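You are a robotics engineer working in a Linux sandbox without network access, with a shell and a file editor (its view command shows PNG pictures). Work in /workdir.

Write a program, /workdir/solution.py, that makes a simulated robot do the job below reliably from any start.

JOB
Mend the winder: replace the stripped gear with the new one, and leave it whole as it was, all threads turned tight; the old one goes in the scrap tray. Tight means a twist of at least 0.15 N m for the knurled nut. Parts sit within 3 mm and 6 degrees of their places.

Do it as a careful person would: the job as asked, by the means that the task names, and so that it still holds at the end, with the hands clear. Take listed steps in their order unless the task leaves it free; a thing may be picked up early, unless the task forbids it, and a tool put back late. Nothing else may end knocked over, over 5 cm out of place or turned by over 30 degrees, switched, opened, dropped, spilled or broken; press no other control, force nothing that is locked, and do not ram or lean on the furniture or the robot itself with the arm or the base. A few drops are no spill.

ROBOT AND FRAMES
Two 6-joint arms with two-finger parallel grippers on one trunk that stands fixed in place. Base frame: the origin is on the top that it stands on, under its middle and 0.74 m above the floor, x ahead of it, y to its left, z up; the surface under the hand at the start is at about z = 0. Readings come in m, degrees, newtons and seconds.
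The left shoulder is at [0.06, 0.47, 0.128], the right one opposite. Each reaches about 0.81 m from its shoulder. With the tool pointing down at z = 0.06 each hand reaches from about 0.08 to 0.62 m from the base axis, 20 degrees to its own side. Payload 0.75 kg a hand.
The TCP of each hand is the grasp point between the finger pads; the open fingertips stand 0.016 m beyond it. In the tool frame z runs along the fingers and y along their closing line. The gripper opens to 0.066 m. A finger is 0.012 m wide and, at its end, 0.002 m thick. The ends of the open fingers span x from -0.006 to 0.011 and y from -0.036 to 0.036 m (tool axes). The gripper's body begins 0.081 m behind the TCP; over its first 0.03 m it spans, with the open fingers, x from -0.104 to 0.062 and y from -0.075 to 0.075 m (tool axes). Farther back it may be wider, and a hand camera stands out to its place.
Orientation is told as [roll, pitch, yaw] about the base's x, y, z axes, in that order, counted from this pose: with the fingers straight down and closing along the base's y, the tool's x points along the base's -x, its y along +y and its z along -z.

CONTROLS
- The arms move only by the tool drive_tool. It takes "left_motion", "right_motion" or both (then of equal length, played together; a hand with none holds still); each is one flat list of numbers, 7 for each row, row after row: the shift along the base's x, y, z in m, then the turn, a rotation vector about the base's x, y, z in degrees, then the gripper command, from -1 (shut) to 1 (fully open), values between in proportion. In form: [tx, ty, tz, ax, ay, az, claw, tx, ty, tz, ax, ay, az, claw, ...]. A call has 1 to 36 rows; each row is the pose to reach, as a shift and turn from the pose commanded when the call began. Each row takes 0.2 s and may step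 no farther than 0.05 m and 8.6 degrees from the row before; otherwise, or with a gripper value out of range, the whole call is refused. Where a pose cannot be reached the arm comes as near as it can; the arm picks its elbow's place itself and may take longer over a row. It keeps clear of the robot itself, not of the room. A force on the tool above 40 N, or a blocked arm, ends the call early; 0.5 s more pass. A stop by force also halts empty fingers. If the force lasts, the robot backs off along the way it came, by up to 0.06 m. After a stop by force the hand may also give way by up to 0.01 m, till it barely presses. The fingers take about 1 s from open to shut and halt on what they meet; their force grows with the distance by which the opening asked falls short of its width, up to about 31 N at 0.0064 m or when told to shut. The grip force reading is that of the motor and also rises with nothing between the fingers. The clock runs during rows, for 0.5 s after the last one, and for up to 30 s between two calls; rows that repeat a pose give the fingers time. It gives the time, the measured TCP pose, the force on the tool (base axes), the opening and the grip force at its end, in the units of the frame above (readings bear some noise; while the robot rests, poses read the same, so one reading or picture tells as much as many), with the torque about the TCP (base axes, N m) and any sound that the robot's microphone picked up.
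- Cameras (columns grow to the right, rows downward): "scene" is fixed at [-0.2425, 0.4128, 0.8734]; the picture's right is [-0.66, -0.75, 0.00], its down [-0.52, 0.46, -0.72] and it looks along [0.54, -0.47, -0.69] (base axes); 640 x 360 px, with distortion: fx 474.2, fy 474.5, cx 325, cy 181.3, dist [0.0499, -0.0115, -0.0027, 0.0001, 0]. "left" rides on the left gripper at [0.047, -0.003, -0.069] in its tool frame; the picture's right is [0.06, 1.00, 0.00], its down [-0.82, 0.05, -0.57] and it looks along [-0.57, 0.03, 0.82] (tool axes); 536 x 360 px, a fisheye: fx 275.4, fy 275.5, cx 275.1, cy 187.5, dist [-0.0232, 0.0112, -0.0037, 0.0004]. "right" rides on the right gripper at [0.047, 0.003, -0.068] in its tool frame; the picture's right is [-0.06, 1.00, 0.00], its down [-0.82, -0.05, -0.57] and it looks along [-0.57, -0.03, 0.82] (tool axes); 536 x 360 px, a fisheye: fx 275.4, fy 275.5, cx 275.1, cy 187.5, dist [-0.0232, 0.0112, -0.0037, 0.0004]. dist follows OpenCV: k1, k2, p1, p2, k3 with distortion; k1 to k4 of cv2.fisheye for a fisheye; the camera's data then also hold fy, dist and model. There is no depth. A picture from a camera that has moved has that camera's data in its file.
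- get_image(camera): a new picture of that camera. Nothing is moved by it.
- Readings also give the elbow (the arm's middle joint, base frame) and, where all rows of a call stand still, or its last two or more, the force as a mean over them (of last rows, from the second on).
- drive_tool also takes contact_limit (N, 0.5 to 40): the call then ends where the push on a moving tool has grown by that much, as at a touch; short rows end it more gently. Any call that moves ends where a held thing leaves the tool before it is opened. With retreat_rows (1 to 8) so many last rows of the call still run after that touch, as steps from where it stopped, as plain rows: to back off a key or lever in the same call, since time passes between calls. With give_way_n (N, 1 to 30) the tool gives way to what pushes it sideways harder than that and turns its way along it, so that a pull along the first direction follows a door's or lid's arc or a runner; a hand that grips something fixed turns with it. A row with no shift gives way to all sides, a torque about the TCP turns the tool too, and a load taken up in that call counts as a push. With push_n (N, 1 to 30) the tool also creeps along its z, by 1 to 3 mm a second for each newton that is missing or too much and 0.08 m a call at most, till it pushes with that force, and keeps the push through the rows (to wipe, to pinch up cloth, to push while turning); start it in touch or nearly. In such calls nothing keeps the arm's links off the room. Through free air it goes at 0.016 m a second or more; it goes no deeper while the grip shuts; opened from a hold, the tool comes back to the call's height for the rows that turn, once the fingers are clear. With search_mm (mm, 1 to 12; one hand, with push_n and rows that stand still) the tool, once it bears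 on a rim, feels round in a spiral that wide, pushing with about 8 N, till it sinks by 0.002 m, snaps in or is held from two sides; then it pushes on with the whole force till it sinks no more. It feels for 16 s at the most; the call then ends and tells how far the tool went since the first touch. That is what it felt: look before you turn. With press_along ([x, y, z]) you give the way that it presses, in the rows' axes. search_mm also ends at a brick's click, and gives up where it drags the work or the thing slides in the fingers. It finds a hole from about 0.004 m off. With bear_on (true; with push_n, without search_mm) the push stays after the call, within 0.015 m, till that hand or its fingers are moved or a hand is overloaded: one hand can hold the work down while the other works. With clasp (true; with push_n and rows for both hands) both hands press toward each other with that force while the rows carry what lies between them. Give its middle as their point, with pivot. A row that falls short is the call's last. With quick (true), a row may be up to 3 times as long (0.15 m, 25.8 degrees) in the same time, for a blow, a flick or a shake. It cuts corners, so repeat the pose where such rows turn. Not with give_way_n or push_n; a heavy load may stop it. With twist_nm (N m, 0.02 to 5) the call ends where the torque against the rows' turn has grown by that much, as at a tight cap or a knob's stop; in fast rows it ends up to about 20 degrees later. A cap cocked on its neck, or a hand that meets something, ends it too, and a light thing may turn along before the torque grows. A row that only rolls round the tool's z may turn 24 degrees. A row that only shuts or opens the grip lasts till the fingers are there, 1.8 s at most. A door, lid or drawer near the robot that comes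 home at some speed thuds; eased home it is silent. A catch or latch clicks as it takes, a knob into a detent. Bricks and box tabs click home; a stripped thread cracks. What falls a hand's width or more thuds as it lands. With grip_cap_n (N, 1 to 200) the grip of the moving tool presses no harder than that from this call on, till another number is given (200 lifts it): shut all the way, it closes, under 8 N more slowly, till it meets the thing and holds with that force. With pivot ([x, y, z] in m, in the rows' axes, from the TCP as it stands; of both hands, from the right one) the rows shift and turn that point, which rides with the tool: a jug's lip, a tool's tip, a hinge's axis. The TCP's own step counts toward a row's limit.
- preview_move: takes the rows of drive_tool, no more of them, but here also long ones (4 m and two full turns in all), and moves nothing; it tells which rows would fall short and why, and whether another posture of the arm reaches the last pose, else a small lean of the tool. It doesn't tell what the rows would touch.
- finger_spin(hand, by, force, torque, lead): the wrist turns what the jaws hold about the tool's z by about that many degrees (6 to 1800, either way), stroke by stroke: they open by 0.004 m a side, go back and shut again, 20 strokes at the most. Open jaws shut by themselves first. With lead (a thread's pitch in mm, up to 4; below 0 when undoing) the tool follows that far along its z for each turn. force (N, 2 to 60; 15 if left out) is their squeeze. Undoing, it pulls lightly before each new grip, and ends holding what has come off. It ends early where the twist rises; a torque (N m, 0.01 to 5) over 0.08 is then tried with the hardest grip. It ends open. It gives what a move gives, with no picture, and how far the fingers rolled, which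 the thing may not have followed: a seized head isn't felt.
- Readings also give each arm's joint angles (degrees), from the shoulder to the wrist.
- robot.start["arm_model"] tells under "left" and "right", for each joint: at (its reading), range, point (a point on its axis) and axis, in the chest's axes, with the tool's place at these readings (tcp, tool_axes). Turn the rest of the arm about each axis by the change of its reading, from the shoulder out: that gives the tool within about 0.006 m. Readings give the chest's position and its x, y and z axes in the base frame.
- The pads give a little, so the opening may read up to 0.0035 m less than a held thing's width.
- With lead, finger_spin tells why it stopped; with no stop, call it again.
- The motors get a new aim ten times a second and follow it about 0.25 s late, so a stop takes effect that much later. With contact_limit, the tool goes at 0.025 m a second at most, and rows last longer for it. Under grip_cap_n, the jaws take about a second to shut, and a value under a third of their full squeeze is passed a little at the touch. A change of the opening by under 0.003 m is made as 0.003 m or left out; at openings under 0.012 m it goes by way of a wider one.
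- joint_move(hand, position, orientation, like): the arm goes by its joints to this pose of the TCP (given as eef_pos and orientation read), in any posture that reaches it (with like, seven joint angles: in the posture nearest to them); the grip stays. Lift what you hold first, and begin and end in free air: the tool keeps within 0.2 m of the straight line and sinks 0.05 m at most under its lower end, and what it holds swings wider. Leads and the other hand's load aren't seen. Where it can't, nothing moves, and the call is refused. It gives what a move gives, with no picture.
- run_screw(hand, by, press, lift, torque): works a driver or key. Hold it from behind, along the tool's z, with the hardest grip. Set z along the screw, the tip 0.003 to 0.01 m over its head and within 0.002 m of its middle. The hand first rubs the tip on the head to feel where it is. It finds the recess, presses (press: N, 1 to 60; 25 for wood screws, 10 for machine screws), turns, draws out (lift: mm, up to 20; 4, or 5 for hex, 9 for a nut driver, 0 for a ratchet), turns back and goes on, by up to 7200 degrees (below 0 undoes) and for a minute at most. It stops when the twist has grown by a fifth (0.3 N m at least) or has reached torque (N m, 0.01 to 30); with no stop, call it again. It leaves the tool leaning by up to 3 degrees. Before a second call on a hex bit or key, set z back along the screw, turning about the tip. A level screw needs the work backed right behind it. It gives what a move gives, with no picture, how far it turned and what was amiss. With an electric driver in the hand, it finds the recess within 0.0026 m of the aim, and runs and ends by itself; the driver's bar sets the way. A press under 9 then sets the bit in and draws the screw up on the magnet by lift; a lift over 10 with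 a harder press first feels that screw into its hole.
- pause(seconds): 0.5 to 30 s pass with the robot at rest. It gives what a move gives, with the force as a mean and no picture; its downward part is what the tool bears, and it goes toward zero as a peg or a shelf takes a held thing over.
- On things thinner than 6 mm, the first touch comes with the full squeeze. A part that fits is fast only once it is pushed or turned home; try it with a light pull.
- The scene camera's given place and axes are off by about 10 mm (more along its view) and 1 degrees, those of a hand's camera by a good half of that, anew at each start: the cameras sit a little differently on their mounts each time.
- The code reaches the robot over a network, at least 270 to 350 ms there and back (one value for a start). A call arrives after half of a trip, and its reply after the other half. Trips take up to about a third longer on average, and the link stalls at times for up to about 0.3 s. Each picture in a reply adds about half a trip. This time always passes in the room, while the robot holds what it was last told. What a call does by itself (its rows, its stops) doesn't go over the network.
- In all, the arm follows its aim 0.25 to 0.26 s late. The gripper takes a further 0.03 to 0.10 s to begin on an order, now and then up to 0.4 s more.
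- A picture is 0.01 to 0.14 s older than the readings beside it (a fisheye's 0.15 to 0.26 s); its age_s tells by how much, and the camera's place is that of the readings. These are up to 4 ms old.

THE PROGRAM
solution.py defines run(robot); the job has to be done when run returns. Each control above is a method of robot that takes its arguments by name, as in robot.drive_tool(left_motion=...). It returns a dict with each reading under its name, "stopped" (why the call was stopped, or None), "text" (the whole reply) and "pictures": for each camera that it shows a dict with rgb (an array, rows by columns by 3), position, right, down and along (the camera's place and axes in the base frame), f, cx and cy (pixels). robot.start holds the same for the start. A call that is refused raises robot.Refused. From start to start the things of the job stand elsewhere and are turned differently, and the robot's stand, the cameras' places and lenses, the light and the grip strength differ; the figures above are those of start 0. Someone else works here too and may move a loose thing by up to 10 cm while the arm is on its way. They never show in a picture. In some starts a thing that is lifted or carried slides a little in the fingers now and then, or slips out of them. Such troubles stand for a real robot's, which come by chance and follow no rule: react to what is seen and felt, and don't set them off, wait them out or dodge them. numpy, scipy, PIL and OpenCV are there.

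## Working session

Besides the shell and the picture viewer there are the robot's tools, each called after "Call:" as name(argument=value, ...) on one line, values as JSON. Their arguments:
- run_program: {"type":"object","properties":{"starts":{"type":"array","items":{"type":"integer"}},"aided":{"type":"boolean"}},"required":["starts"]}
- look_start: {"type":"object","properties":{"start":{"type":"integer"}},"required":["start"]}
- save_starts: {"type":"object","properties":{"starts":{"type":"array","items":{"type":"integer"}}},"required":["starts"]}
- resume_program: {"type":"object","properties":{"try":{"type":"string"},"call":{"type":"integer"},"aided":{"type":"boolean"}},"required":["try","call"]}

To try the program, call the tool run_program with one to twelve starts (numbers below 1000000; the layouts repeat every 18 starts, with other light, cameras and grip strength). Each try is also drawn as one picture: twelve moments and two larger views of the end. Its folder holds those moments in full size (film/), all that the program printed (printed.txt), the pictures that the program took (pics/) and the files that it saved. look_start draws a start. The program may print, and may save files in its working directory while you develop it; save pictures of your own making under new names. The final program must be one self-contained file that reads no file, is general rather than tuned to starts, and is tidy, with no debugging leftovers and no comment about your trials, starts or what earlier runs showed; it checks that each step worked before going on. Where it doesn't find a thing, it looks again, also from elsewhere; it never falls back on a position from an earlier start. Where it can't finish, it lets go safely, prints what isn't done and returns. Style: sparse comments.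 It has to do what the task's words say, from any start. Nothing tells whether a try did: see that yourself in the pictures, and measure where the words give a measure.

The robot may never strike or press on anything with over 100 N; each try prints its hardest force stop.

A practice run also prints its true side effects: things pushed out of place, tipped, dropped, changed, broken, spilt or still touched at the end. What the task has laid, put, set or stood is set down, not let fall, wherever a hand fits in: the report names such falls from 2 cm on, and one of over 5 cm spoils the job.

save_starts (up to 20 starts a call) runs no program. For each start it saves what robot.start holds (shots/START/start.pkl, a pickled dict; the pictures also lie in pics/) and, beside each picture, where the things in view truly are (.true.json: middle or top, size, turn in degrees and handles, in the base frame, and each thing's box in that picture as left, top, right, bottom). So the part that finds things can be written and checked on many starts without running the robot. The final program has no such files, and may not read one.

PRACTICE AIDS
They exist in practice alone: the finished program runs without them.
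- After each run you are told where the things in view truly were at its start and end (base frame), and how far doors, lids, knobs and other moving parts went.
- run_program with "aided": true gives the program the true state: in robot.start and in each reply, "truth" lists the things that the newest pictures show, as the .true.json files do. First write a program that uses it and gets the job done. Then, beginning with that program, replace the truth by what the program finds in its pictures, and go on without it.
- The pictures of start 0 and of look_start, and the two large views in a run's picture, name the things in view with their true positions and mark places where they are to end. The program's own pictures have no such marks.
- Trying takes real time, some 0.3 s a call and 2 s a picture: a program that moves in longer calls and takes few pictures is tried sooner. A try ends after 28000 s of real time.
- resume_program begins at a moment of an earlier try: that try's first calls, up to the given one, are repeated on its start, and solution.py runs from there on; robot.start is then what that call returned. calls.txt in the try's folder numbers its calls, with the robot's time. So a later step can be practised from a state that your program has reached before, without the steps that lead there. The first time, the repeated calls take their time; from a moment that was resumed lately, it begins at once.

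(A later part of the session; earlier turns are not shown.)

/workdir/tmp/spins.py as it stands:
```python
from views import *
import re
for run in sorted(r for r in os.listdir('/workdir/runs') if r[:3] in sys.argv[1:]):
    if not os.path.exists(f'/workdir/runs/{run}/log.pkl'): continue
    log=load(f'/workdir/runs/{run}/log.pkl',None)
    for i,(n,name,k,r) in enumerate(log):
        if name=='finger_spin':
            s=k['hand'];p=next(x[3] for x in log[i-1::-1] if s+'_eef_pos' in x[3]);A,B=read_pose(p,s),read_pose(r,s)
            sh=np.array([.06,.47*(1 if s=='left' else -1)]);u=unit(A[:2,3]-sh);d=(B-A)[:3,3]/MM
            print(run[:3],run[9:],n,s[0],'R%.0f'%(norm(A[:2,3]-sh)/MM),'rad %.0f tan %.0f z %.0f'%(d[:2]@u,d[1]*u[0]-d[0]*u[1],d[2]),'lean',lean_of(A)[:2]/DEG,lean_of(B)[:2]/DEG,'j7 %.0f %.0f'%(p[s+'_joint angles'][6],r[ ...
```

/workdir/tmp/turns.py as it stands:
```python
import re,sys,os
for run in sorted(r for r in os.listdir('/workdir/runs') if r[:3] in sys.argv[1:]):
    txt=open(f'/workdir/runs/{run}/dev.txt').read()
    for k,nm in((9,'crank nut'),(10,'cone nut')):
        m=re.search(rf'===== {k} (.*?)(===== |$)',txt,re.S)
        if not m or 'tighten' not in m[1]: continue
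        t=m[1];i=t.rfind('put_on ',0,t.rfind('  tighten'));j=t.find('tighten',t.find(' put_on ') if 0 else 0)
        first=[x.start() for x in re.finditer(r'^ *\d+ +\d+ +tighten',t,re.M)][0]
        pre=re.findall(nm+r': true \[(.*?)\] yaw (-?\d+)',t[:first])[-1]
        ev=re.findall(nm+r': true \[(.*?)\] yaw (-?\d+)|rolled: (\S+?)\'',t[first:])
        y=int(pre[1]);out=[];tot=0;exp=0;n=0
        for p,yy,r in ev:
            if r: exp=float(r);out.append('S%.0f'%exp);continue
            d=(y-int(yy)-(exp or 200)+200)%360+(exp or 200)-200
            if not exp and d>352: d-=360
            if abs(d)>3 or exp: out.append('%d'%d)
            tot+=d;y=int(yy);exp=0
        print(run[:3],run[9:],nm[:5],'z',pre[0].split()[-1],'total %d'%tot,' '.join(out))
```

```bash
cd /workdir; cat src/e_world.py src/c_model.py
```

```text
# ---------------------------------------------------------------- what is where

TIP = pose((0, 0, 0.014))
PLAY = np.array([1 * MM, 1 * MM, 0.5 * DEG])
GUESSES = np.array([(7, 0), (-7, 0), (0, 5), (0, -5)]) * MM
FINE, NEAR, WIDE, WIDEST = (3.5, 3, 2.5), (8, 5, 3, 2.5), (14, 10, 7, 5, 3, 2.5), (20, 16, 14, 10, 7, 5, 3, 2.5)


class Table:
    """Which cells of the table top the cameras have seen bare."""

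    cell = 5 * MM
    grid = lattice((-0.1, -0.7), (0.7, 0.7), cell)

    def __init__(self):
        self.bare, self.taken = np.zeros((2, *self.grid.shape[:2]), bool)

    def note(self, view, cam, scene):
        light = view.raw[..., 2]
        plain = (view.misfit(TABLE, view.raw) < 12) & (np.abs(light - cv2.medianBlur(light, 5)) < 0.04)
        plain &= cv2.morphologyEx(light, cv2.MORPH_GRADIENT, np.ones((3, 3))) < 0.13
        plain, seen = view.tones_at(cam, self.grid, cv2.blur(plain.astype(np.float32), (3, 3)))
        ways = apply(inv(cam), self.grid)
        seen = ndimage.binary_erosion(seen, iterations=2) & (np.linalg.norm(ways, axis=2) < 1.6 * cam[2, 3])
        uncovered = cast(cam, unit(ways.reshape(-1, 3)), scene)[1].reshape(seen.shape) == TABLE
        self.bare |= seen & uncovered & (plain > 0.5)
        self.taken = (self.taken | seen & (plain < 0.5)) & ndimage.binary_erosion(uncovered, iterations=3, border_value=1)

    def cells(self, points):
        index = np.round((points[..., :2] - self.grid[0, 0, :2]) / self.cell).astype(int)
        return tuple(np.moveaxis(index.clip(0, np.array(self.bare.shape) - 1), -1, 0))

    def may_hold(self, points):
        """Where a fallen part is worth seeking: off the trunk's foot and the clutter."""
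        clutter = ndimage.binary_closing(ndimage.binary_opening(self.taken), iterations=4)
        return ~clutter[self.cells(points)] & (np.hypot(points[..., 0], points[..., 1]) > 0.07) & (points[..., 0] > 0)

    def heights(self, clouds, margin, clutter=0.04):
        """The height of whatever stands within the margin of each cell; what was not seen bare counts as low clutter."""
        top = np.where(self.bare & ~self.taken, 0.0, clutter)
        for cloud in clouds:
            np.maximum.at(top, self.cells(cloud), np.maximum(cloud[:, 2], MM))
        return ndimage.maximum_filter(top, 2 * round(margin / self.cell) + 1)

    def depths(self, points, heights):
        """How far each point lies under the top of things."""
        return heights[self.cells(points)] - points[..., 2]


class World:
    """Keeps the arms' joint errors and the parts' poses in step with the hand cameras' pictures."""

    def __init__(self, robot):
        self.robot, self.table = robot, Table()
        self.arms = self.left, self.right = Arm(robot, "left"), Arm(robot, "right")
        self.parts = make_parts()
        (self.winder, self.cone, self.crank, self.cone_nut, self.crank_nut, self.cover,
         self.old, self.new, self.scrap, self.spares) = self.parts
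        self.nuts = self.cone_nut, self.crank_nut
        for part in self.parts[1:7]:
            self.seat(part, 0)
        # Covariance of each arm's joint and camera errors, and of the x, y and yaw of the winder and of its cover on it.
        one = np.r_[np.array([1.5, 1.5, 1.5, 2.5, 3, 2.5]) * DEG, 0.7 * MM, 0.7 * MM, 0.5 * DEG, 0.5 * DEG]
        self.doubt = np.diag(np.r_[one, one, 0, 0, 0, 0.2 * PLAY] ** 2)

    def seat(self, part, yaw):
        turns = part is self.crank or bool(part.cog)
        part.place(self.winder, flat(*part.home[:3, 3], yaw * turns), slack(0.3, 0.5, 0, 2) * turns)
        part.seated = True

    def where(self, thing):
        if thing is None:
            return np.eye(4)
        return thing.hand if isinstance(thing, Arm) else self.where(thing.parent) @ thing.T

    def cloud(self, part):
        return apply(self.where(part), part.cloud)

    def lose(self, part):
        if part is not self.winder:
            part.place(None, self.where(part), TUMBLED)
            part.seated, part.fallen = False, part.grip is not None
        part.lost = True

    def known(self, *without):
        if self.winder.T is None:
            return []
        return [part for part in self.parts if (part is self.winder or not part.lost)
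                and part not in without and part.parent not in without]

    def scene(self, *without):
        return [(self.where(part), part.solids) for part in self.known(*without)]

    def clouds(self, *without):
        return [self.cloud(part) for part in self.known(*without)]

    def held(self, arm):
        return next((part for part in self.parts if part.parent is arm), None)

    def blinded(self, arm):
        """The cover, when held, fills nearly all of the hand's picture."""
        return self.cover.parent is arm

    def jolt(self, shift=2 * MM, twist=1 * DEG):
        """The winder stands loose and may have moved by about this much; so may its cover while no nut holds it."""
        play = 0.4 * PLAY * (not any(nut.seated for nut in self.nuts))
        self.doubt = self.doubt + np.diag(np.r_[np.zeros(20), shift, shift, twist, play] ** 2)

    # ------------------------------------------------------------ looking

    def picture(self, arm):
        view = View(self.robot.get_image(camera=arm.side)["pictures"][arm.side], arm.white)
        if arm.white is None:
            mount = find_mount(view, arm.mount, arm.gap)
            if mount is None:
                raise Setback(f"the {arm.side} camera does not show its fingers clearly")
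            arm.mount = mount
        hide_fingers(view, arm.mount, arm.gap)
        if arm.white is None:
            view.white = arm.white = view.table_tone(arm.hand @ arm.mount)
        return view

    def find_teeth(self, arm, view, gear):
        play = np.clip(3 * gear.slack[0], 1.5 * MM, 7 * MM)
        T, clear = tooth_phase(view, arm.hand @ arm.mount, self.where(gear), gear.cog, self.scene(), play)
        gear.cog.edges = clear > 0.025
        if gear.cog.edges:
            gear.T = inv(self.where(gear.parent)) @ T
        return gear.cog.edges

    def fit(self, arm, view, wanted, reaches, aside=(0, 0)):
        """Fit arm, winder and loose parts to a picture. Gives each part's share of edges found, and a way to adopt the fit."""
        if wanted[0].cog and self.find_teeth(arm, view, wanted[0]):
            reaches = FINE
        known, own = self.known(), slice(0, 6) if arm is self.left else slice(10, 16)
        loose = [part for part in wanted if part.slack.any()]
        prior = np.diag(np.concatenate([np.zeros(26)] + [part.slack[part.slack > 0] for part in loose]) ** 2)
        prior[:26, :26] = self.doubt
        prior[own, own] += np.eye(6) * (0.08 * DEG + min(0.012 * np.abs(arm.q - arm.seen_at)[:3].sum(), 0.5 * DEG)) ** 2
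        prior[20:23, 20:23] += np.diag([0.2 * MM, 0.2 * MM, 0.1 * DEG]) ** 2
        information = np.linalg.inv(prior)
        arms_before, before = [(a.bias, a.mount) for a in self.arms], {part: part.T for part in known}

        def put(x):
            for a, (bias, mount), y in zip(self.arms, arms_before, (x[:10], x[10:20])):
                a.bias = bias + y[:6]
                a.mount = nudged(TIP, np.r_[y[6:8], 0, y[8:10], 0]) @ inv(TIP) @ mount
            for part, y in ((self.winder, x[20:23]), (self.cover, x[23:26]))[:1 + self.cover.seated]:
                part.T = nudged(before[part], np.r_[y[:2], 0, 0, 0, y[2]])
            k = 26
            for part in loose:
                d, free = np.zeros(6), part.slack > 0
                d[free], k = x[k:k + free.sum()], k + free.sum()
                part.T = nudged(before[part], d)
            hand = arm.hand
            return hand @ arm.mount, [hand @ part.T if part.parent is arm else self.where(part) for part in known]

        def adopt(parts_only=False):
            put(np.r_[0 * x[:26], x[26:]] if parts_only else x)
            if self.winder in shares:
                self.doubt, arm.seen_at = np.linalg.inv(H)[:26, :26], arm.q

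        x = np.zeros(len(prior))
        x[20:22] = self.winder.T[:2, :2] @ aside
        for reach in reaches:
            edges = Edges(view, put(x)[0], self.scene(), [known.index(part) for part in wanted], reach)
            x, H = robust_step(lambda y: edges.offsets(view, *put(y)), x, information, 0.25 * reach, edges.found)
        good, shares = edges.found & (np.abs(edges.offsets(view, *put(x))) < 1.2), {}
        for part in wanted:
            mine = np.isin(edges.owner, [i for i, p in enumerate(known) if part in (p, p.parent)])
            if mine.sum() >= 10:
                shares[part] = np.average(good[mine], weights=np.where(edges.faint & ~good, 0.4, 1)[mine])
        put(0 * x)
        return shares, adopt

    def match(self, arm, view, wanted, tries, least=0.5):
        """Fit as many of the wanted parts as the picture bears out, from several guesses if need be; gives those."""
        needs = {self.winder: 0.7 if self.blinded(arm) else least, self.cover: 0.5 if self.cover.parent else 0.7}
        while wanted:
            fits = []
            for reaches, aside in [(reaches, (0, 0)) for reaches in tries] + [(NEAR, aside) for aside in GUESSES]:
                shares, adopt = self.fit(arm, view, wanted, reaches, aside)
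                astray = [part for part, share in shares.items() if share < needs.get(part, 0.5)]
                merit = shares.get(self.winder, 0 if any(aside) else 1) - 0.1 * any(aside)
                fits.append((merit, astray, shares, adopt))
                if max(fit[0] for fit in fits) > 0.75 and (merit > 0.75 and not astray or len(fits) >= len(tries)):
                    break
            _, astray, shares, adopt = max(fits, key=lambda fit: fit[0] - (self.winder in fit[1]) - 0.1 * len(fit[1]))
            if not astray:
                adopt()
                return set(shares)
            wanted = [part for part in wanted if part not in astray and part.parent not in astray]
        return set()

    def look(self, arm, view, *parts, tries=None, least=0.5):
        """Bring the scene in line with a picture; gives the parts that it shows where they were expected."""
        tries = tries or ((WIDE, NEAR) if np.abs(arm.q - arm.seen_at).max() > 15 * DEG else (NEAR, WIDE))
        wanted = [part for part in self.known() if part in (self.winder, *parts) or part.parent in (self.winder, arm)]
        seen = self.match(arm, view, [part for part in wanted if not part.cog], tries, least)
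        for gear in wanted:
            if gear.cog and gear in (*parts, self.held(arm)) and (self.match(arm, view, [gear], tries) or gear.cog.edges):
                seen.add(gear)
        return seen

    # ------------------------------------------------------------ seeking

    def patch(self, arm, view, part, span):
        cam = arm.hand @ arm.mount
        centre = cam[:3, 3] if part.T is None else self.cloud(part).mean(0)
        if span:
            centre = centre * LEVEL + UP * min(part.cloud[:, 2].mean(), 0.03)
        thing = [(np.eye(4), part.solids)] + [(p.T, p.solids) for p in self.parts if p.parent is part]
        return Search(view, cam, self.scene(part), thing, centre, span, self.table.may_hold if span and part.fallen else None)

    def yaws(self, part, rest):
        """The turns at which to seek a part; the two that look much alike end for end keep to their last one."""
        if part in (self.winder, self.cover) and part.T is not None:
            return yaw_of(self.where(part)) + np.arange(-60, 61, 15) * DEG
        return np.arange(0, part.period or (2 * np.pi if abs(rest[2, 2]) < 0.99 else 0.1), 15 * DEG)

    def search_winder(self, arm, view, span):
        winder, before, doubt = self.winder, self.winder.T, self.doubt
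        T, fit = self.patch(arm, view, winder, span).best(winder.rests[0], self.yaws(winder, winder.rests[0]))
        if fit > 0.12:
            winder.T = T
            self.jolt(0.05, 10 * DEG)
            if winder in self.look(arm, view, tries=(WIDE, NEAR), least=0.6):
                winder.lost = False
                return True
        winder.T, self.doubt = before, doubt
        return False

    def trial(self, arm, view, part):
        """Fit a guessed pose of a part alone, the first time from afar; gives its share of edges found."""
        for reaches in (WIDE, NEAR):
            shares, adopt = self.fit(arm, view, [part], reaches)
            adopt(parts_only=True)
        return shares.get(part, 0)

    def search(self, arm, view, part, span):
        """Seek a part anywhere within the span of its last place, or of the camera if it has none."""
        if part is self.winder:
            return self.search_winder(arm, view, span)
        patch, before, lost = self.patch(arm, view, part, span), (part.parent, part.T, part.slack), part.lost
        guesses = [(*patch.best(rest, self.yaws(part, rest)), None, TUMBLED if part.fallen else 1.5 * LAID)
                   for rest in (part.rests if part.fallen else part.rests[:1])]
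        if part.fallen:
            home = raised(part.home, min(part.strokes_out, 6) * MM)
            guesses.append((home, patch.evidence(self.winder.T @ home)[1], self.winder, MOUNTED))
        guesses = [guess for guess in guesses if guess[1] > 0.12]
        guesses.sort(key=lambda guess: -guess[1] * patch.evidence(self.where(guess[2]) @ guess[0])[0])
        best, found = 0, None
        for T, fit, parent, loose in guesses[:8]:
            part.place(parent, T, loose)
            share = self.trial(arm, view, part)
            if share < 0.5:
                part.T = T
            explained, agreed = patch.evidence(self.where(part))
            score = explained * (0.3 + share) * (1.15 if tilt_of(part.T) < 10 * DEG else 1)
            if score > best and share + agreed > 1.15:
                best, found = score, (parent, part.T, loose)
        part.place(*(found or before))
        if not found:
            part.lost = lost
            return False
        T = inv(self.winder.T) @ self.where(part)
        if part.fallen and norm((T - part.home)[:2, 3]) < 6 * MM and tilt_of(T) < 10 * DEG:
            part.place(self.winder, T, MOUNTED)
        self.look(arm, view, part, tries=(WIDE, NEAR))
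        return True

    def shows_colours(self, arm, view, part):
        return self.patch(arm, view, part, 0).evidence(self.where(part))[1] > 0.4

    def see(self, arm, part, mounted=False):
        """Look at a part, and at the winder if the part is on it or meant for it; what has moved is sought nearby."""
        view = self.picture(arm)
        seen = self.look(arm, view, part)
        if (mounted or part.parent is self.winder) and self.winder not in seen and not self.blinded(arm):
            if not self.search(arm, view, self.winder, 0.12):
                self.lose(self.winder)
                return False
            seen = self.look(arm, view, part)
        if part in seen:
            return True
        if part.parent is arm:
            part.slack = 4 * HELD
            seen, part.slack = self.look(arm, view, part, tries=(WIDEST, WIDE)), HELD
            return part in seen or part.fallen and self.shows_colours(arm, view, part)
        found = self.shows_colours(arm, view, part) if part.parent else self.search(arm, view, part, 0.12)
        if not found:
            self.lose(part)
        return found

    def check(self, arm, part, mounted=False):
        if not self.see(arm, part, mounted):
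            raise Setback(f"the {'winder' if self.winder.lost else part.name} is not where it should be")


# ---------------------------------------------------------------- the parts, in mm; the winder's x runs from crank to cone

def slack(xy, z, tilt, yaw):
    return np.array([xy * MM, xy * MM, z * MM, tilt * DEG, tilt * DEG, yaw * DEG])


FIXED, LAID, MOUNTED, HELD, TUMBLED = (slack(*s) for s in (
    (0, 0, 0, 0), (4, 0.5, 0.7, 4), (0.5, 3, 1.5, 3), (1.5, 1.5, 2, 2), (10, 12, 10, 10)))
PAD = np.array([0, 0, 8 * MM])


class Grip:
    """A place for the finger pads on a part: x, height and yaw, what the shut fingers read there, and their spare room."""

    def __init__(self, x, z, yaw, width, room=18):
        self.T, self.width, self.opening = flat(x * MM, 0, z * MM, yaw * DEG), width * MM, (width + room) * MM

    def hand(self, yaw=0.0, lean=0.0):
        return self.T @ flat(yaw=yaw) @ pitched(-lean) @ pose(R=TOOL_DOWN) @ pose(-PAD)


class Part:
    """
    home: its place on the winder. period: the turn after which it looks the same, 0 if it is round.
    grip: where it is held when upright; handle: where it is held to be stood up again.
    mouths: its heights on the way home at which a shaft, pin, stud or tooth has to enter.
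    tilts: the ways it can lie, each a turn about x and y and a height; the first is upright.
    """

    def __init__(self, name, solids, home=(0, 0, 0), period=0, grip=None, handle=None, mouths=(), tilts=((0, 0, 0),)):
        self.name, self.solids, self.period, self.grip, self.handle = name, solids, period * DEG, grip, handle
        self.home, self.mouths = pose(np.array(home) * MM), np.array(mouths) * MM
        self.cloud = np.vstack([solid.cloud() for solid in solids])
        self.cog = next((solid for solid in solids if isinstance(solid, Cog)), None)
        self.rests = [raised(self.grounded(pose(R=turn([x * DEG, 0, 0])) @ pitched(y * DEG)), z * MM) for x, y, z in tilts]
        self.seated = self.fallen = False
        self.strokes_out = self.spins = 0
        self.place(None, None, FIXED)

    def grounded(self, T):
        return raised(T, -apply(T, self.cloud)[:, 2].min())

    def place(self, parent, T, loose):
        """parent carries the part (None is the table); loose is how far T may be off, in the parent's axes."""
        self.parent, self.T, self.slack, self.lost = parent, T, loose, T is None


def tray(colour, x0, x1, y, foot, floor, top, wall):
    walls = [((x0, -y), (x1, wall - y)), ((x0, y - wall), (x1, y)), ((x0, -y), (x0 + wall, y)), ((x1 - wall, -y), (x1, y))]
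    return [Box(colour, (x0, -y, foot), (x1, y, floor), edges=False)] + [Box(colour, (*a, foot), (*b, top)) for a, b in walls]


def make_parts():
    body = [Box(SLATE, (-134.4, -59.6, 3.5), (134.4, 59.6, 17.2)), *tray(CREAM, -120, 90, 51.5, 17.2, 18, 44, 3),
            Round(GREY, -55, 0, 18, 26, 36, edges=False), Round(GREY, -55, 0, 20, 43.5, 11.8), Round(GREY, -55, 0, 20, 78.5, 6.7),
            Round(GREY, 41, 0, 18, 26, 16, edges=False), Round(GREY, 41, 0, 20, 43, 9.5), Round(GREY, 41, 0, 20, 70, 5.8),
            Round(STEEL, 3, 0, 10, 41, 3), Round(STEEL, 115, 30, 17, 98, 1.5, edges=False),
            Box(STEEL, (113, 20, 98), (117, 40, 117), edges=False)]
    for x, y in ((77, -33), (-106, 33)):
        body += [Round(CREAM, x, y, 10, 43.9, 7), Round(STEEL, x, y, 40, 61, 3)]
    cover = [Box(CREAM, (-105, -51.5, 0), (105, 51.5, 4.9)), Box(CREAM, (4.5, -29.6, 3), (15.3, 29.6, 21), edges=False),
             *(Bore(CREAM, x, y, 4.9, r) for x, y, r in ((-40.1, 0, 7.7), (56, 0, 6.8), (92, -33, 3.7), (-90.6, 33, 3.7)))]
    crank = [Round(RED, 0, 0, 0, 22, 11.8), Box(RED, (-49, -6.9, 14), (0, 6.9, 20)), Round(WOOD, -49.2, 0, 20.5, 51, 8.7)]
    cone = [Round(GREEN, 0, 0, 0, 15, 12, edges=False), Round(GREEN, 0, 0, 15, 18, 29.9), Round(GREEN, 0, 0, 18, 94, 19.8, 14.5)]
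    leaning = [(x, 0, z) for z, tilts in ((0, (0, -14, 14, -28, 28, -42, 42)), (44, (0, -25, 25))) for x in tilts]
    any_way = [(x, y, 0) for y, step in ((0, 45), (-45, 60), (45, 60), (-90, 360), (90, 360)) for x in range(0, 360, step)]

    def nut(name, x, y):
        return Part(name, [Round(GOLD, 0, 0, 0, 13.8, 13.1)], (x, y, 49), 0, Grip(0, 12, 0, 24.4, 17), Grip(0, 7, 0, 24.4),
                    [61], [(0, y, 0) for y in (0, 45, 90)])

    def gear(name, colour):
        solids = [Cog(colour, 8, 22), Round(colour, 0, 0, 8, 25, 9), Bore(colour, 0, 0, 25, 4.2)]
        return Part(name, solids, (3, 0, 18), 0, Grip(0, 19, 0, 16.6), Grip(0, 4, 0, 46.5), [70, 41, 26],
                    [(0, y, 0) for y in (0, 131, 180)])

    return [
        Part("winder", body, period=360, tilts=[(0, 0, 3.5)]),
        Part("cone", cone, (41, 0, 56), 0, Grip(0, 61, 0, 33.6, 24), Grip(0, 61, 0, 33.6, 24), [70],
             [(0, y, 0) for y in (0, 40, 70, 101, 130, 180)]),
        Part("crank", crank, (-55, 0, 64), 360, Grip(0, 11, 180, 22.7), Grip(-49.2, 38, 0, 16.4), [78.5],
             [(0, -19, 0), (180, 26, 0), *any_way]),
        nut("cone nut", 77, -33),
        nut("crank nut", -106, 33),
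        Part("cover", cover, (-15, 0, 44), 360, Grip(9.9, 16, 90, 11.2), None, [78.5, 70, 61], leaning + [(0, -11, 0), (0, 11, 0)]),
        gear("old gear", ORANGE),
        gear("new gear", WHITE),
        Part("scrap tray", tray(RED, -65, 65, 55, 0, 4, 35, 4), period=180),
        Part("spares tray", tray(BLUE, -60, 60, 60, 0, 4, 14, 4), period=90)]
```

```bash
cd /workdir; cat src/dev.py; ls tmp | head -150; cat tmp/allstates.sh tmp/mockall.sh; ls runs
```

```text
# ---------------------------------------------------------------- DEV ONLY
import pickle, os, time, sys, traceback, functools
np.set_printoptions(linewidth=200, suppress=True, precision=1)
U = np.array([MM] * 3 + [DEG] * 3)
DEV = dict(out=None, depth=0, robot=None, draw=True)
def say(*a):
    r = DEV['robot']
    if DEV['out']: print('%4d %5.0f ' % (r.n, r.clock) + '  ' * DEV['depth'], *a, file=DEV['out'], flush=True)
class Spy:
    def __init__(s, robot):
        s.r = robot; s.start = robot.start; s.Refused = robot.Refused; s.n = 0; s.log = []; s.clock = robot.start.get('clock', 0)
        s.truth = robot.start.get('truth'); s.winder = None; s.moves = []
    def __getattr__(s, name):
        f = getattr(s.r, name)
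        def call(**k):
            try: r = f(**k)
            except s.Refused as e:
                say('REFUSED', name, e); raise
            s.n += 1
            s.truth = r.get('truth', s.truth); s.clock = r.get('clock', s.clock)
            s.log.append((s.n, name, k, {a: b for a, b in r.items() if a != 'pictures'}))
            extra = [l for l in r['text'].split('\n') if not l.startswith(('left_', 'right_', 'chest', 'clock', 'taken', 'left joints', 'right joints', 'stops so far'))]
            if extra or r.get('stopped'): say('!!', name, {a: b for a, b in k.items() if 'motion' not in a}, extra, r.get('stopped') or '')
            return r
        return call
def draw_sight(view, edges, name):
    sc = 2
    im = cv2.resize(view.rgb.clip(0, 255).astype(np.uint8)[..., ::-1], None, fx=sc, fy=sc, interpolation=cv2.INTER_CUBIC).copy()
    cs, _ = cv2.findContours(cv2.resize(view.free, None, fx=sc, fy=sc), cv2.RETR_LIST, cv2.CHAIN_APPROX_SIMPLE); cv2.drawContours(im, cs, -1, (160, 80, 0))
    for e in edges:
        for p, a, o in zip(e.uv, e.aim, e.found):
            cv2.circle(im, tuple(np.round((p + .5) * sc - .5).astype(int)), 1, (255, 0, 255) if not o else (0, 255, 0) if norm(a - p) < 1 else (0, 0, 255), -1)
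    cv2.imwrite(name, im, [cv2.IMWRITE_JPEG_QUALITY, 88])
class Keep(pickle.Pickler):
    def reducer_override(s, o):
        if isinstance(o, (View, Edges)): return (int, ())
        return NotImplemented
    def persistent_id(s, o): return 'robot' if isinstance(o, Spy) else None
def register():
    import types
    m = sys.modules.setdefault('sol', types.ModuleType('sol'))
    for n, c in list(globals().items()):
        if isinstance(c, type) and c.__module__ in ('<run_path>', '__main__', 'sol', 'solution'):
            c.__module__ = 'sol'; setattr(m, n, c)
def save(obj, name):
    register()
    with open(name, 'wb') as f: Keep(f).dump(obj)
def load(name, robot):
    class Un(pickle.Unpickler):
        def persistent_load(s, p): return robot
        def find_class(s, m, n): return globals()[n] if m == 'sol' else super().find_class(m, n)
    with open(name, 'rb') as f: return Un(f).load()
TRUE = {'winder': 'yarn winder', 'cone': 'winding cone', 'crank': 'winder crank', 'cone nut': 'knurled nut', 'crank nut': 'knurled nut', 'cover': 'gear cover',
        'old gear': 'stripped gear', 'new gear': 'new gear', 'scrap tray': 'scrap tray', 'spares tray': 'blue spares tray'}
def vs_truth(w, part, truth=None):
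    r = DEV['robot']; truth = truth or r.truth
    if not truth or part.T is None or w.winder.T is None: return ''
    for t in truth:
        if t['name'] == 'yarn winder' and r: r.winder = t
    tw = r.winder if r else next((t for t in truth if t['name'] == 'yarn winder'), None)
    c = apply(w.where(part), (part.cloud.min(0) + part.cloud.max(0)) / 2)
    ts = [t for t in truth if t['name'] == TRUE[part.name] and 'yaw' in t]
    if not ts or not tw: return '(no truth)'
    t = min(ts, key=lambda t: norm(np.array(t['centre']) - c))
    W = flat(*tw['centre'][:2], 0, tw['yaw'] * DEG)
    if part is w.winder: return 'abs err %s yaw %.1f true %s %.0f' % ((c - t['centre'])[:2] / MM, wrap(yaw_of(part.T) - t['yaw'] * DEG) / DEG, np.array(t['centre'][:2]) / MM, t['yaw'])
    a, b = apply(inv(w.winder.T), c), apply(inv(W), t['centre'])
    per = part.period or (2 * np.pi / 22 if 'gear' in part.name else 2 * np.pi)
    return 'true %s yaw %.0f tilt %s | err %s yaw %.1f tilt %.1f' % (b / MM, wrap((t['yaw'] - tw['yaw']) * DEG) / DEG, t['tilt'], (a - b) / MM,
        wrap(yaw_of(w.where(part)) - yaw_of(w.winder.T) - (t['yaw'] - tw['yaw']) * DEG, per) / DEG, tilt_of(w.where(part)) / DEG)
def brief(v):
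    if isinstance(v, Part): return v.name
    if isinstance(v, Arm): return v.side
    if isinstance(v, np.ndarray): return '%s/%.0f' % (v[:3, 3] / MM, yaw_of(v) / DEG if v[2, 2] > 0 else hand_yaw(v) / DEG) if v.shape == (4, 4) else ''
    if isinstance(v, (set, list, tuple)): return '[' + ','.join(map(brief, v)) + ']'
    if isinstance(v, float): return '%.4g' % v
    if isinstance(v, (str, int, bool, np.bool_)) or v is None: return str(v)
    return ''
def state(a):
    return 'hand %s lean %.1f j7 %.0f Fz %.1f gap %.1f' % (brief(a.hand), 180 - tilt_of(a.hand) / DEG, a.q[5] / DEG, a.borne, a.gap / MM)
def trace(cls, name, after=None, enter=True):
    f = getattr(cls, name)
    @functools.wraps(f)
    def g(self, *a, **k):
        head = name + ' ' + ' '.join(filter(None, map(brief, a)))
        if enter: say(head)
        DEV['depth'] += 1
        try: r = f(self, *a, **k)
        except Trouble as e:
            say('RAISED in', name, e); raise
        finally: DEV['depth'] -= 1
        if after: say(('' if enter else head), '->', brief(r), after(self, r, *a, **k))
        return r
    setattr(cls, name, g)
FITS = []
def after_look(w, r, arm, view, *parts, **k):
    fits, FITS[:] = list(FITS), []
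    if not fits: return ''
    if DEV['draw']: draw_sight(view, [e for e, _, ok in fits if ok] or [fits[0][0]], 's%04d.jpg' % DEV['robot'].n)
    text = ' / '.join(' '.join('%s %.2f' % (p.name, s) for p, s in shares.items() if p in parts or p is w.winder or p.parent is arm or s < .5) for _, shares, ok in fits if ok or shares is fits[0][1])
    text += ' (%d)' % len(fits) * (len(fits) > 2)
    return text + ''.join('\n' + ' ' * 22 + p.name + ': ' + vs_truth(w, p) for p in (parts or [w.winder]) if vs_truth(w, p))
def after_picture(w, r, arm):
    save(w, 'c%04d.pkl' % DEV['robot'].n); return state(arm)
def watch_fits():
    init, fit = Edges.__init__, World.fit
    def e_init(s, *a): init(s, *a); DEV['edges'] = s
    def w_fit(w, *a):
        shares, adopt = fit(w, *a)
        if sys._getframe(1).f_code.co_name == 'trial': return shares, adopt
        entry = [DEV['edges'], shares, False]; FITS.append(entry)
        def mark(): entry[2] = True; adopt()
        return shares, mark
    Edges.__init__, World.fit = e_init, w_fit
    f = globals()['tooth_phase']
    def tp(view, cam, T, *a):
        r = f(view, cam, T, *a); say('teeth %.3f' % r[1], (inv(T) @ r[0])[:2, 3] / MM, '%.1f' % (yaw_of(inv(T) @ r[0]) / DEG)); return r
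    globals()['tooth_phase'] = tp
    trace(World, 'look', after_look, False)
    trace(World, 'search', lambda w, r, arm, view, part, *a, **k: vs_truth(w, part))
    trace(World, 'trial', lambda w, r, arm, view, part: vs_truth(w, part).split('|')[-1], False)
    trace(Search, 'evidence', lambda s, r, *a: '%.0f %.2f' % r, False)
def watch():
    for n in 'take park discard put_on press_home undo tighten find free_hands give_up survey withdraw'.split(): trace(Job, n)
    watch_fits()
    trace(World, 'picture', after_picture, False)
    trace(Job, 'travel', lambda w, r, arm, *a, **k: state(arm), False)
    trace(Job, 'lower', lambda w, r, arm, *a, **k: state(arm), False)
    trace(Job, 'set_round', lambda w, r, arm, nut: 'out %d' % nut.strokes_out, False)
    trace(Planner, 'choose_spot', lambda w, r, *a, **k: '' if r[1] is None else 'tilt %.0f' % (tilt_of(r[1]) / DEG), False)
    trace(Planner, 'choose_grip', lambda w, r, part, goal: 'lean %.0f' % (norm(lean_of(r[2])) / DEG), False)
    trace(Arm, 'align', lambda a, r, goal, point, *x, **k: 'miss %s' % ((apply(goal, point) - apply(a.hand, point)) / MM), False)
    trace(Arm, 'jaws', lambda a, r, *x: state(a), False)
    trace(Arm, 'spin', lambda a, r, *x: state(a), False)
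    learn = Arm.learn
    def a_learn(a, start, path):
        DEV['robot'].moves.append((DEV['robot'].n, a.side, start, np.array(path), a.q, a.unsure.copy())); learn(a, start, path)
    Arm.learn = a_learn
plain_run, plain_steps, plain_carry = run, Job.steps, Job.carry_out
FIRST, LAST, RESUME, SCENE = 0, 99, None, None
def dev_steps(job):
    steps = SCENE(job, plain_steps(job)) if SCENE else plain_steps(job)
    job.names = {id(step): (k, name) for k, (name, step) in enumerate(steps)}
    return steps[FIRST:LAST + 1]
def dev_carry(job, step):
    k, name = job.names.get(id(step), (99, '?')); say('=====', k, name); save(job, 'step%02d.pkl' % k); plain_carry(job, step)
def start_number(robot):
    import glob
    for f in glob.glob('/workdir/shots/*/start.pkl'):
        s = pickle.load(open(f, 'rb'))
        if np.allclose(s['pictures']['scene']['position'], robot.start['pictures']['scene']['position'], atol=1e-4): return int(f.split('/')[-2])
def run(robot):
    global Job
    robot = DEV['robot'] = Spy(robot); DEV['out'] = open('dev.txt', 'w'); watch(); Job.steps, Job.carry_out = dev_steps, dev_carry
    real, t0 = Job, time.process_time()
    try:
        if RESUME:
            job = load(RESUME, robot)
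            Job = lambda robot: job
        plain_run(robot)
    except Exception:
        say(traceback.format_exc()); print(traceback.format_exc()[-400:])
    finally:
        Job = real; say('END cpu %.0f' % (time.process_time() - t0)); save(robot.log, 'log.pkl'); save(robot.moves, 'moves.pkl')
a.png
all.py
allstates.sh
b
b.png
bare.py
bund.py
calls.py
cfg.py
cmp.py
colstat.py
covlow.py
covr.py
covreg.py
covtilt.py
covtilt2.py
covtop.py
covvis.py
crop.py
dl.py
drop.py
ed.py
ev.sh
f19.png
f2.png
f21.png
f22.png
fing.py
fm.py
fm2.py
fm_41_12.png
fm_41_3.png
fm_41_37.png
fm_41_6.png
fm_53_13.png
fm_53_16.png
fm_53_4.png
fm_53_6.png
fr.npy
fr.py
fr2.py
fr3.py
fr4.py
fr5.py
fr6.py
geo1.pkl
geo1.py
geo2.pkl
geo2.py
gy.py
jl.py
k.py
kin.py
lay.png
lay.py
lib.py
lifts.py
ls.py
m.png
m0.png
m1.png
m2.png
m3.png
mock
mock.py
mockall.sh
mockmap.py
mont.py
mount10.pkl
mv.py
nutlow.py
o1.txt
o2.txt
old
oldw.py
one.py
osc.py
rA.pkl
rB.pkl
rC.pkl
refind.py
reg.py
replay.py
room.py
s0040.jpg
s0058.jpg
s0172.jpg
s0178.jpg
s0180.jpg
s0185.jpg
s0187.jpg
s0189.jpg
s0191.jpg
s0195.jpg
s0199.jpg
s0204.jpg
s0213.jpg
s0250.jpg
s0264.jpg
s0266.jpg
scene1.py
seg.py
sid.pkl
sid.py
sid2.py
spins.py
src_017
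src_018
src_018b
src_019
src_old
src_old2
src_pre
state
t.py
t1.py
t2.py
t3.py
t4.py
t5.py
trk.py
turns.py
views.py
w.pkl
wm.py
x.py
x2.py
zerr.py
ls /workdir/runs | grep ^015_ | xargs -P2 -n6 python /workdir/tmp/replay.py
cd /workdir; ./mk.sh pass
ls tmp/state | xargs -P2 -I{} sh -c 'python tmp/mock.py {} 2>&1 | tail -3 | tr "\n" " " | cut -c1-200; echo' | grep .
for n in $(ls tmp/state); do grep -c LIMIT tmp/mock/$n/dev.txt | grep -v '^0'; echo -n "$n: "; grep -h "choose_grip" tmp/mock/$n/dev.txt | sed -E 's/.*choose_grip ([a-z ]+) (None|\[).*-> \[([a-z])[a-z]+,.*,(True|False)\] lean ([0-9]+).*/\3\5\4/' | sed 's/0True//; s/True//; s/0False/-/' | tr '\n' ',' ; tail -1 tmp/mock/$n/dev.txt; done
002_start1
003_start3
004_start10
005_start10
007_start10
008_start10
009_start10
010_start10
011_start10
011_start28
012_start10
012_start28
012_start46
012_start64
013_start0
013_start1
013_start11
013_start13
013_start2
013_start3
013_start4
013_start5
013_start6
013_start7
013_start8
013_start9
014_start18
014_start19
014_start25
014_start26
014_start28
015_start0
015_start1
015_start12
015_start13
015_start15
015_start16
015_start17
015_start3
015_start4
015_start5
015_start7
015_start9
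016_start18
016_start19
016_start20
016_start21
016_start22
016_start23
016_start24
016_start26
016_start27
016_start29
016_start30
016_start31
017_start36
017_start37
017_start38
017_start39
017_start40
017_start41
017_start42
017_start43
017_start45
017_start48
017_start51
017_start53
018_start44
018_start47
018_start49
018_start50
018_start52
018_start55
018_start60
018_start61
018_start63
018_start66
018_start71
018_start82
019_start54
019_start56
019_start57
019_start58
019_start59
019_start62
019_start65
019_start67
019_start68
019_start69
019_start70
019_start79
```

```bash
cd /workdir; export PYTHONPATH=$PYTHONPATH:tmp; python tmp/spins.py 019 2>&1 | cut -c1-220 | head -50; python tmp/turns.py 019 2>&1 | cut -c1-200 | head -40; cat tmp/mock.py tmp/replay.py; ls tmp/state
```

```text
019 54 259 l R477 rad 2 tan -2 z -0 lean [-0.5  0.5] [-0.   1.1] j7 160 -24 gap 59 407.0 4 36s the twist at the wrist rose to the tor
019 54 306 r R359 rad 2 tan 0 z -1 lean [-0.7 -1.2] [-1.7 -0.9] j7 -160 21 gap 59 414.0 4 36s the twist at the wrist rose to the tor
019 56 257 l R467 rad -2 tan -0 z -1 lean [ 0.6 -1.3] [ 1.8 -0.9] j7 159 4 gap 39 336.0 4 27s the twist at the wrist rose to the tor
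019 56 318 r R365 rad 3 tan -0 z 0 lean [-1.  -0.2] [-1.6 -0.4] j7 -160 -3 gap 39 336.0 4 28s the twist at the wrist rose to the tor
019 58 275 r R514 rad -3 tan -0 z -6 lean [0.6 1.1] [0.1 0.9] j7 -160 21 gap 59 362.0 4 34s the twist at the wrist rose to the tor
019 58 321 r R335 rad 4 tan -1 z -4 lean [0.8 0. ] [ 0.8 -0.3] j7 -160 4 gap 59 403.0 4 37s the twist at the wrist rose to the tor
019 59 253 r R501 rad -1 tan 0 z -5 lean [0.6 1.3] [0.7 1.5] j7 -160 19 gap 39 352.0 4 29s the twist at the wrist rose to the tor
019 59 295 r R345 rad -2 tan -0 z -2 lean [1.  0.7] [1. 1.] j7 -160 -2 gap 39 360.0 5 38s the twist at the wrist rose to the tor
019 62 251 r R523 rad 5 tan -2 z -7 lean [ 2. -1.] [ 2.1 -1.1] j7 -160 6 gap 66 348.0 4 63s the twist at the wrist rose to the tor
019 62 295 r R327 rad -1 tan 1 z -3 lean [ 1.5 -1.4] [ 1.8 -1.3] j7 -160 9 gap 38 349.0 4 29s the twist at the wrist rose to the tor
019 65 254 l R500 rad 1 tan -1 z -1 lean [0.9 2. ] [1.  2.9] j7 160 -11 gap 66 350.0 4 42s the twist at the wrist rose to the tor
019 65 297 r R380 rad 2 tan -2 z -4 lean [-0.7 -0.4] [-0.9 -0.1] j7 -160 51 gap 66 348.0 4 41s the twist at the wrist rose to the tor
019 67 253 r R504 rad 3 tan 3 z -1 lean [-3.1 -1.5] [-2.2 -1.6] j7 -159 136 gap 39 285.0 3 20s the twist at the wrist rose to the tor
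019 67 297 r R316 rad -3 tan -2 z -1 lean [-2.9 -1.8] [-3.3 -2.2] j7 -160 -23 gap 40 315.0 4 30s the twist at the wrist rose to the tor
019 68 273 l R534 rad -0 tan -2 z -3 lean [-1.7  4.2] [-1.6  4.8] j7 160 -18 gap 66 337.0 4 41s the twist at the wrist rose to the tor
019 68 317 r R365 rad -1 tan 1 z -3 lean [-1.5  2.5] [-1.5  2.4] j7 -160 24 gap 39 332.0 5 38s the twist at the wrist rose to the tor
019 69 261 r R529 rad -5 tan 7 z -2 lean [2.  3.1] [2.4 2.9] j7 -160 54 gap 59 323.0 4 35s the twist at the wrist rose to the tor
019 69 302 r R380 rad 2 tan 1 z -0 lean [1.4 3.3] [1.8 3.2] j7 -159 124 gap 39 273.0 3 19s the twist at the wrist rose to the tor
019 70 265 r R553 rad -5 tan 14 z -6 lean [0.3 0.9] [0.  1.7] j7 -160 85 gap 0 310.0 2 32s the grip shut on nothing
019 70 278 r R547 rad 0 tan 1 z -2 lean [0.6 0.9] [0.9 0.8] j7 -160 -132 gap 39 31.0 2 14s the twist at the wrist rose to the tor
019 70 321 r R386 rad -1 tan -1 z -1 lean [ 0.1 -0.4] [-0.2 -1.2] j7 -160 -2 gap 39 336.0 5 38s the twist at the wrist rose to the tor
019 54 crank z 62. total 2197 321 319 318 321 319 316 S407 283
019 54 cone  z 62. total 2178 320 316 323 319 317 322 S414 261
019 56 crank z 62. total 2219 321 319 316 320 319 319 S336 305
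019 56 cone  z 62. total 2174 325 323 318 320 321 317 S336 250
019 58 crank z 62. total 2192 319 315 321 318 318 319 S362 282
019 58 cone  z 63. total 2195 319 320 317 321 318 317 S403 283
019 59 crank z 62. total 2180 316 321 317 320 320 317 S352 269
019 59 cone  z 62. total 2199 325 322 315 324 321 313 S360 279
019 62 crank z 62. total 2198 316 321 319 317 319 318 S348 289
019 62 cone  z 62. total 2195 319 319 320 318 322 318 S349 279
019 65 crank z 62. total 2180 319 319 318 322 319 318 S350 265
019 65 cone  z 62. total 2183 315 319 319 319 320 318 S348 272
019 67 crank z 62. total 2194 322 319 318 320 318 317 S285 280
019 67 cone  z 62. total 2173 320 318 320 319 319 320 S315 257
019 68 crank z 62. total 2196 320 319 320 320 318 320 S337 279
019 68 cone  z 62. total 2198 323 318 318 320 318 320 S332 281
019 69 crank z 63. total 2200 314 321 317 320 322 312 S323 293
019 69 cone  z 62. total 2181 323 318 318 322 315 323 S273 262
019 70 crank z 62. total 2179 315 320 318 319 320 315 S310 271 S31 1
019 70 cone  z 62. total 2193 318 319 320 314 323 319 S336 280
"""Dry run of solution.py against a kinematic stand-in: catches slips of the pen."""
import runpy,pickle,sys,numpy as np,cv2,os,json
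from scipy.spatial.transform import Rotation
sys.path.insert(0,'/workdir/tmp')
from lay import things_of
n=int(sys.argv[1]);os.makedirs(f'/workdir/tmp/mock/{n}',exist_ok=True);os.chdir(f'/workdir/tmp/mock/{n}')
G=runpy.run_path('/workdir/solution.py');G=G['run'].__globals__
class Refused(Exception):pass
things=things_of(n)+things_of(n+18)
JOB=[]
class Robot:
    Refused=Refused
    def __init__(s):
        s.start=pickle.load(open(f'/workdir/shots/{n}/start.pkl','rb'))
        s.arms={k:G['Arm'](s,k) for k in('left','right')};s.t=0;s.r=dict(s.start);s.r.pop('pictures');s.r.pop('truth',0)
        s.C={k:a.command.copy() for k,a in s.arms.items()};s.short=0
    def reply(s):
        s.r.update(stopped=None,text='clock',clock=s.t);return dict(s.r)
    def drive_tool(s,left_motion=None,right_motion=None,**k):
        for side,m in(('left',left_motion),('right',right_motion)):
            if m is None:continue
            m=np.array(m).reshape(-1,7);assert 1<=len(m)<=36,len(m);assert abs(m[:,6]).max()<=1
            a=s.arms[side];C0=last=s.C[side]
            for row in m:
                T=G['nudged'](C0,np.r_[row[:3],np.radians(row[3:6])]);d=G['gap_between'](T,last);last=T
                roll=np.linalg.norm(d[:3])<1e-4 and np.linalg.norm(np.cross(d[3:],T[:3,2]))<1e-3
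                assert np.linalg.norm(d[:3])<=.05 and np.degrees(np.linalg.norm(d[3:]))<=(24 if roll else 8.6),d
                a.aim=a.solve(T,a.aim);s.t+=.2
                sag,b=a.give(a.aim);e=a.aim-sag-a.q;a.q=a.q+e-e.clip(-b,b)
                q=np.degrees(a.aim)
                if not(abs(q[5])<175 and abs(q[0])<175 and -104<q[1]<70 and 2<q[2]<178 and -105<q[4]<126): G['say']('LIMIT',q)
            s.C[side]=T;s.t+=.85
            T=a.forward(a.q)
            q=np.zeros(7);q[[0,1,3,4,5,6]]=np.degrees(a.q)*a.signs
            w=JOB[0];near=min([p for p in w.parts[1:8] if p.T is not None] if w.winder.T is not None else [w.cone],key=lambda p:0 if w.winder.T is None else np.linalg.norm((w.where(p)@p.grip.T)[:3,3]-G['apply'](T,G['PAD'])))
            s.r.update({side+'_eef_pos':T[:3,3],side+'_orientation':Rotation.from_matrix(T[:3,:3]@G['TOOL_DOWN']).as_euler('xyz',degrees=True),side+'_joint angles':q,side+'_finger_gap':max(near.grip.width if not near.fallen or near.handle is None or G['tilt_of'](w.where(near))<.5 else near.handle.width,(row[6]+1)*.033)})
        return s.reply()
    def pause(s,seconds): s.t+=seconds;return s.reply()
    def finger_spin(s,**k): s.t+=6;r=s.reply();r['stopped']='rose to the torque';return r
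    def get_image(s,camera): s.t+=.7;return {'pictures':{camera:s.start['pictures'][camera]},'text':'taken','stopped':None}
W=G['World'];J=G['Job']
def look(self,arm,view,*parts,**k): return {self.winder,*parts}
def picture(self,arm): self.robot.get_image(camera=arm.side);JOB[:]=[self]
def search(self,arm,view,part,span):
    if part.fallen: part.place(None,part.grounded(part.T),G['TUMBLED']);return True
    t=next((t for t in things if t['name']==G['TRUE'][part.name]),None) or dict(next(t for t in things if t['name']=='new gear'),foot_top_z=[0,0])
    part.place(None,G['flat'](*t['centre'][:2],t['foot_top_z'][0],np.radians(t['yaw'])),part.slack);return True
def note(self,*a):
    g=self.grid;self.bare[:]=(g[...,0]>0.04)&(g[...,0]<.42)&(np.abs(g[...,1])<.46)&(np.hypot(g[...,0],g[...,1])>.08)
sr=J.gauge
def gauge(self,arm,nut):
    nut.T=G['raised'](nut.home,.00088*min(nut.strokes_out,7));return sr(self,arm,nut)
def lower(self,arm,goal,enough,*a,**k):
    arm.glide(goal,pace=.005,free=False);arm.snapped=bool(a) and a[0]==26;return arm.hand[2,3]<enough
W.look,W.picture,W.search,G['Table'].note,J.gauge,J.lower=look,picture,search,note,gauge,lower
init=W.__init__
def ini(self,r): init(self,r);JOB[:]=[self]
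W.__init__=ini
G['draw_sight']=lambda *a:0;G['save']=lambda *a:0
r=Robot()
state=f'/workdir/tmp/state/{n}/step01.pkl'
if os.path.exists(state):
    job=G['load'](state,r);JOB[:]=[job];G['RESUME'],G['FIRST']=state,1
    for a in job.arms:
        b=r.arms[a.side];b.q,b.aim,r.C[a.side]=a.q,a.aim,a.command.copy()
    ld=G['load']
    def load(f,robot):
        JOB[:]=[ld(f,robot)];return JOB[0]
    G['load']=load
G['run'](r);print(n,'sim time %.0f'%r.t)
"""replays the survey of a run with the present code; saves tmp/state/N/step01.pkl"""
from lib import *
class Replay:
    Refused=RuntimeError
    def __init__(s,run):
        s.run=run;s.start=pickle.load(open(f'/workdir/shots/{int(run.split("start")[1])}/start.pkl','rb'))
        s.log=load(f'/workdir/runs/{run}/log.pkl',None);s.k=0
        s.files=sorted(x for x in((int(os.path.basename(f).split('_')[0]),f) for f in glob.glob(f'/workdir/runs/{run}/pics/*.png')) if x[0]>0)
    def drive_tool(s,**k):
        n,name,_,r=s.log[s.k];s.k+=1;assert name=='drive_tool',(n,name);return r
    def get_image(s,camera):
        n,name,_,r=s.log[s.k];s.k+=1;assert name=='get_image'
        return dict(r,pictures={camera:pic(s.run,s.files.pop(0)[0],camera)})
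if __name__=='__main__':
  for run in sys.argv[1:]:
    r=Spy(Replay(run));DEV['robot']=r;job=Job(r);job.look_round();n=run.split('start')[1]
    os.makedirs(f'/workdir/tmp/state/{n}',exist_ok=True);save(job,f'/workdir/tmp/state/{n}/step01.pkl')
0
1
12
13
15
16
17
3
4
5
7
9
```

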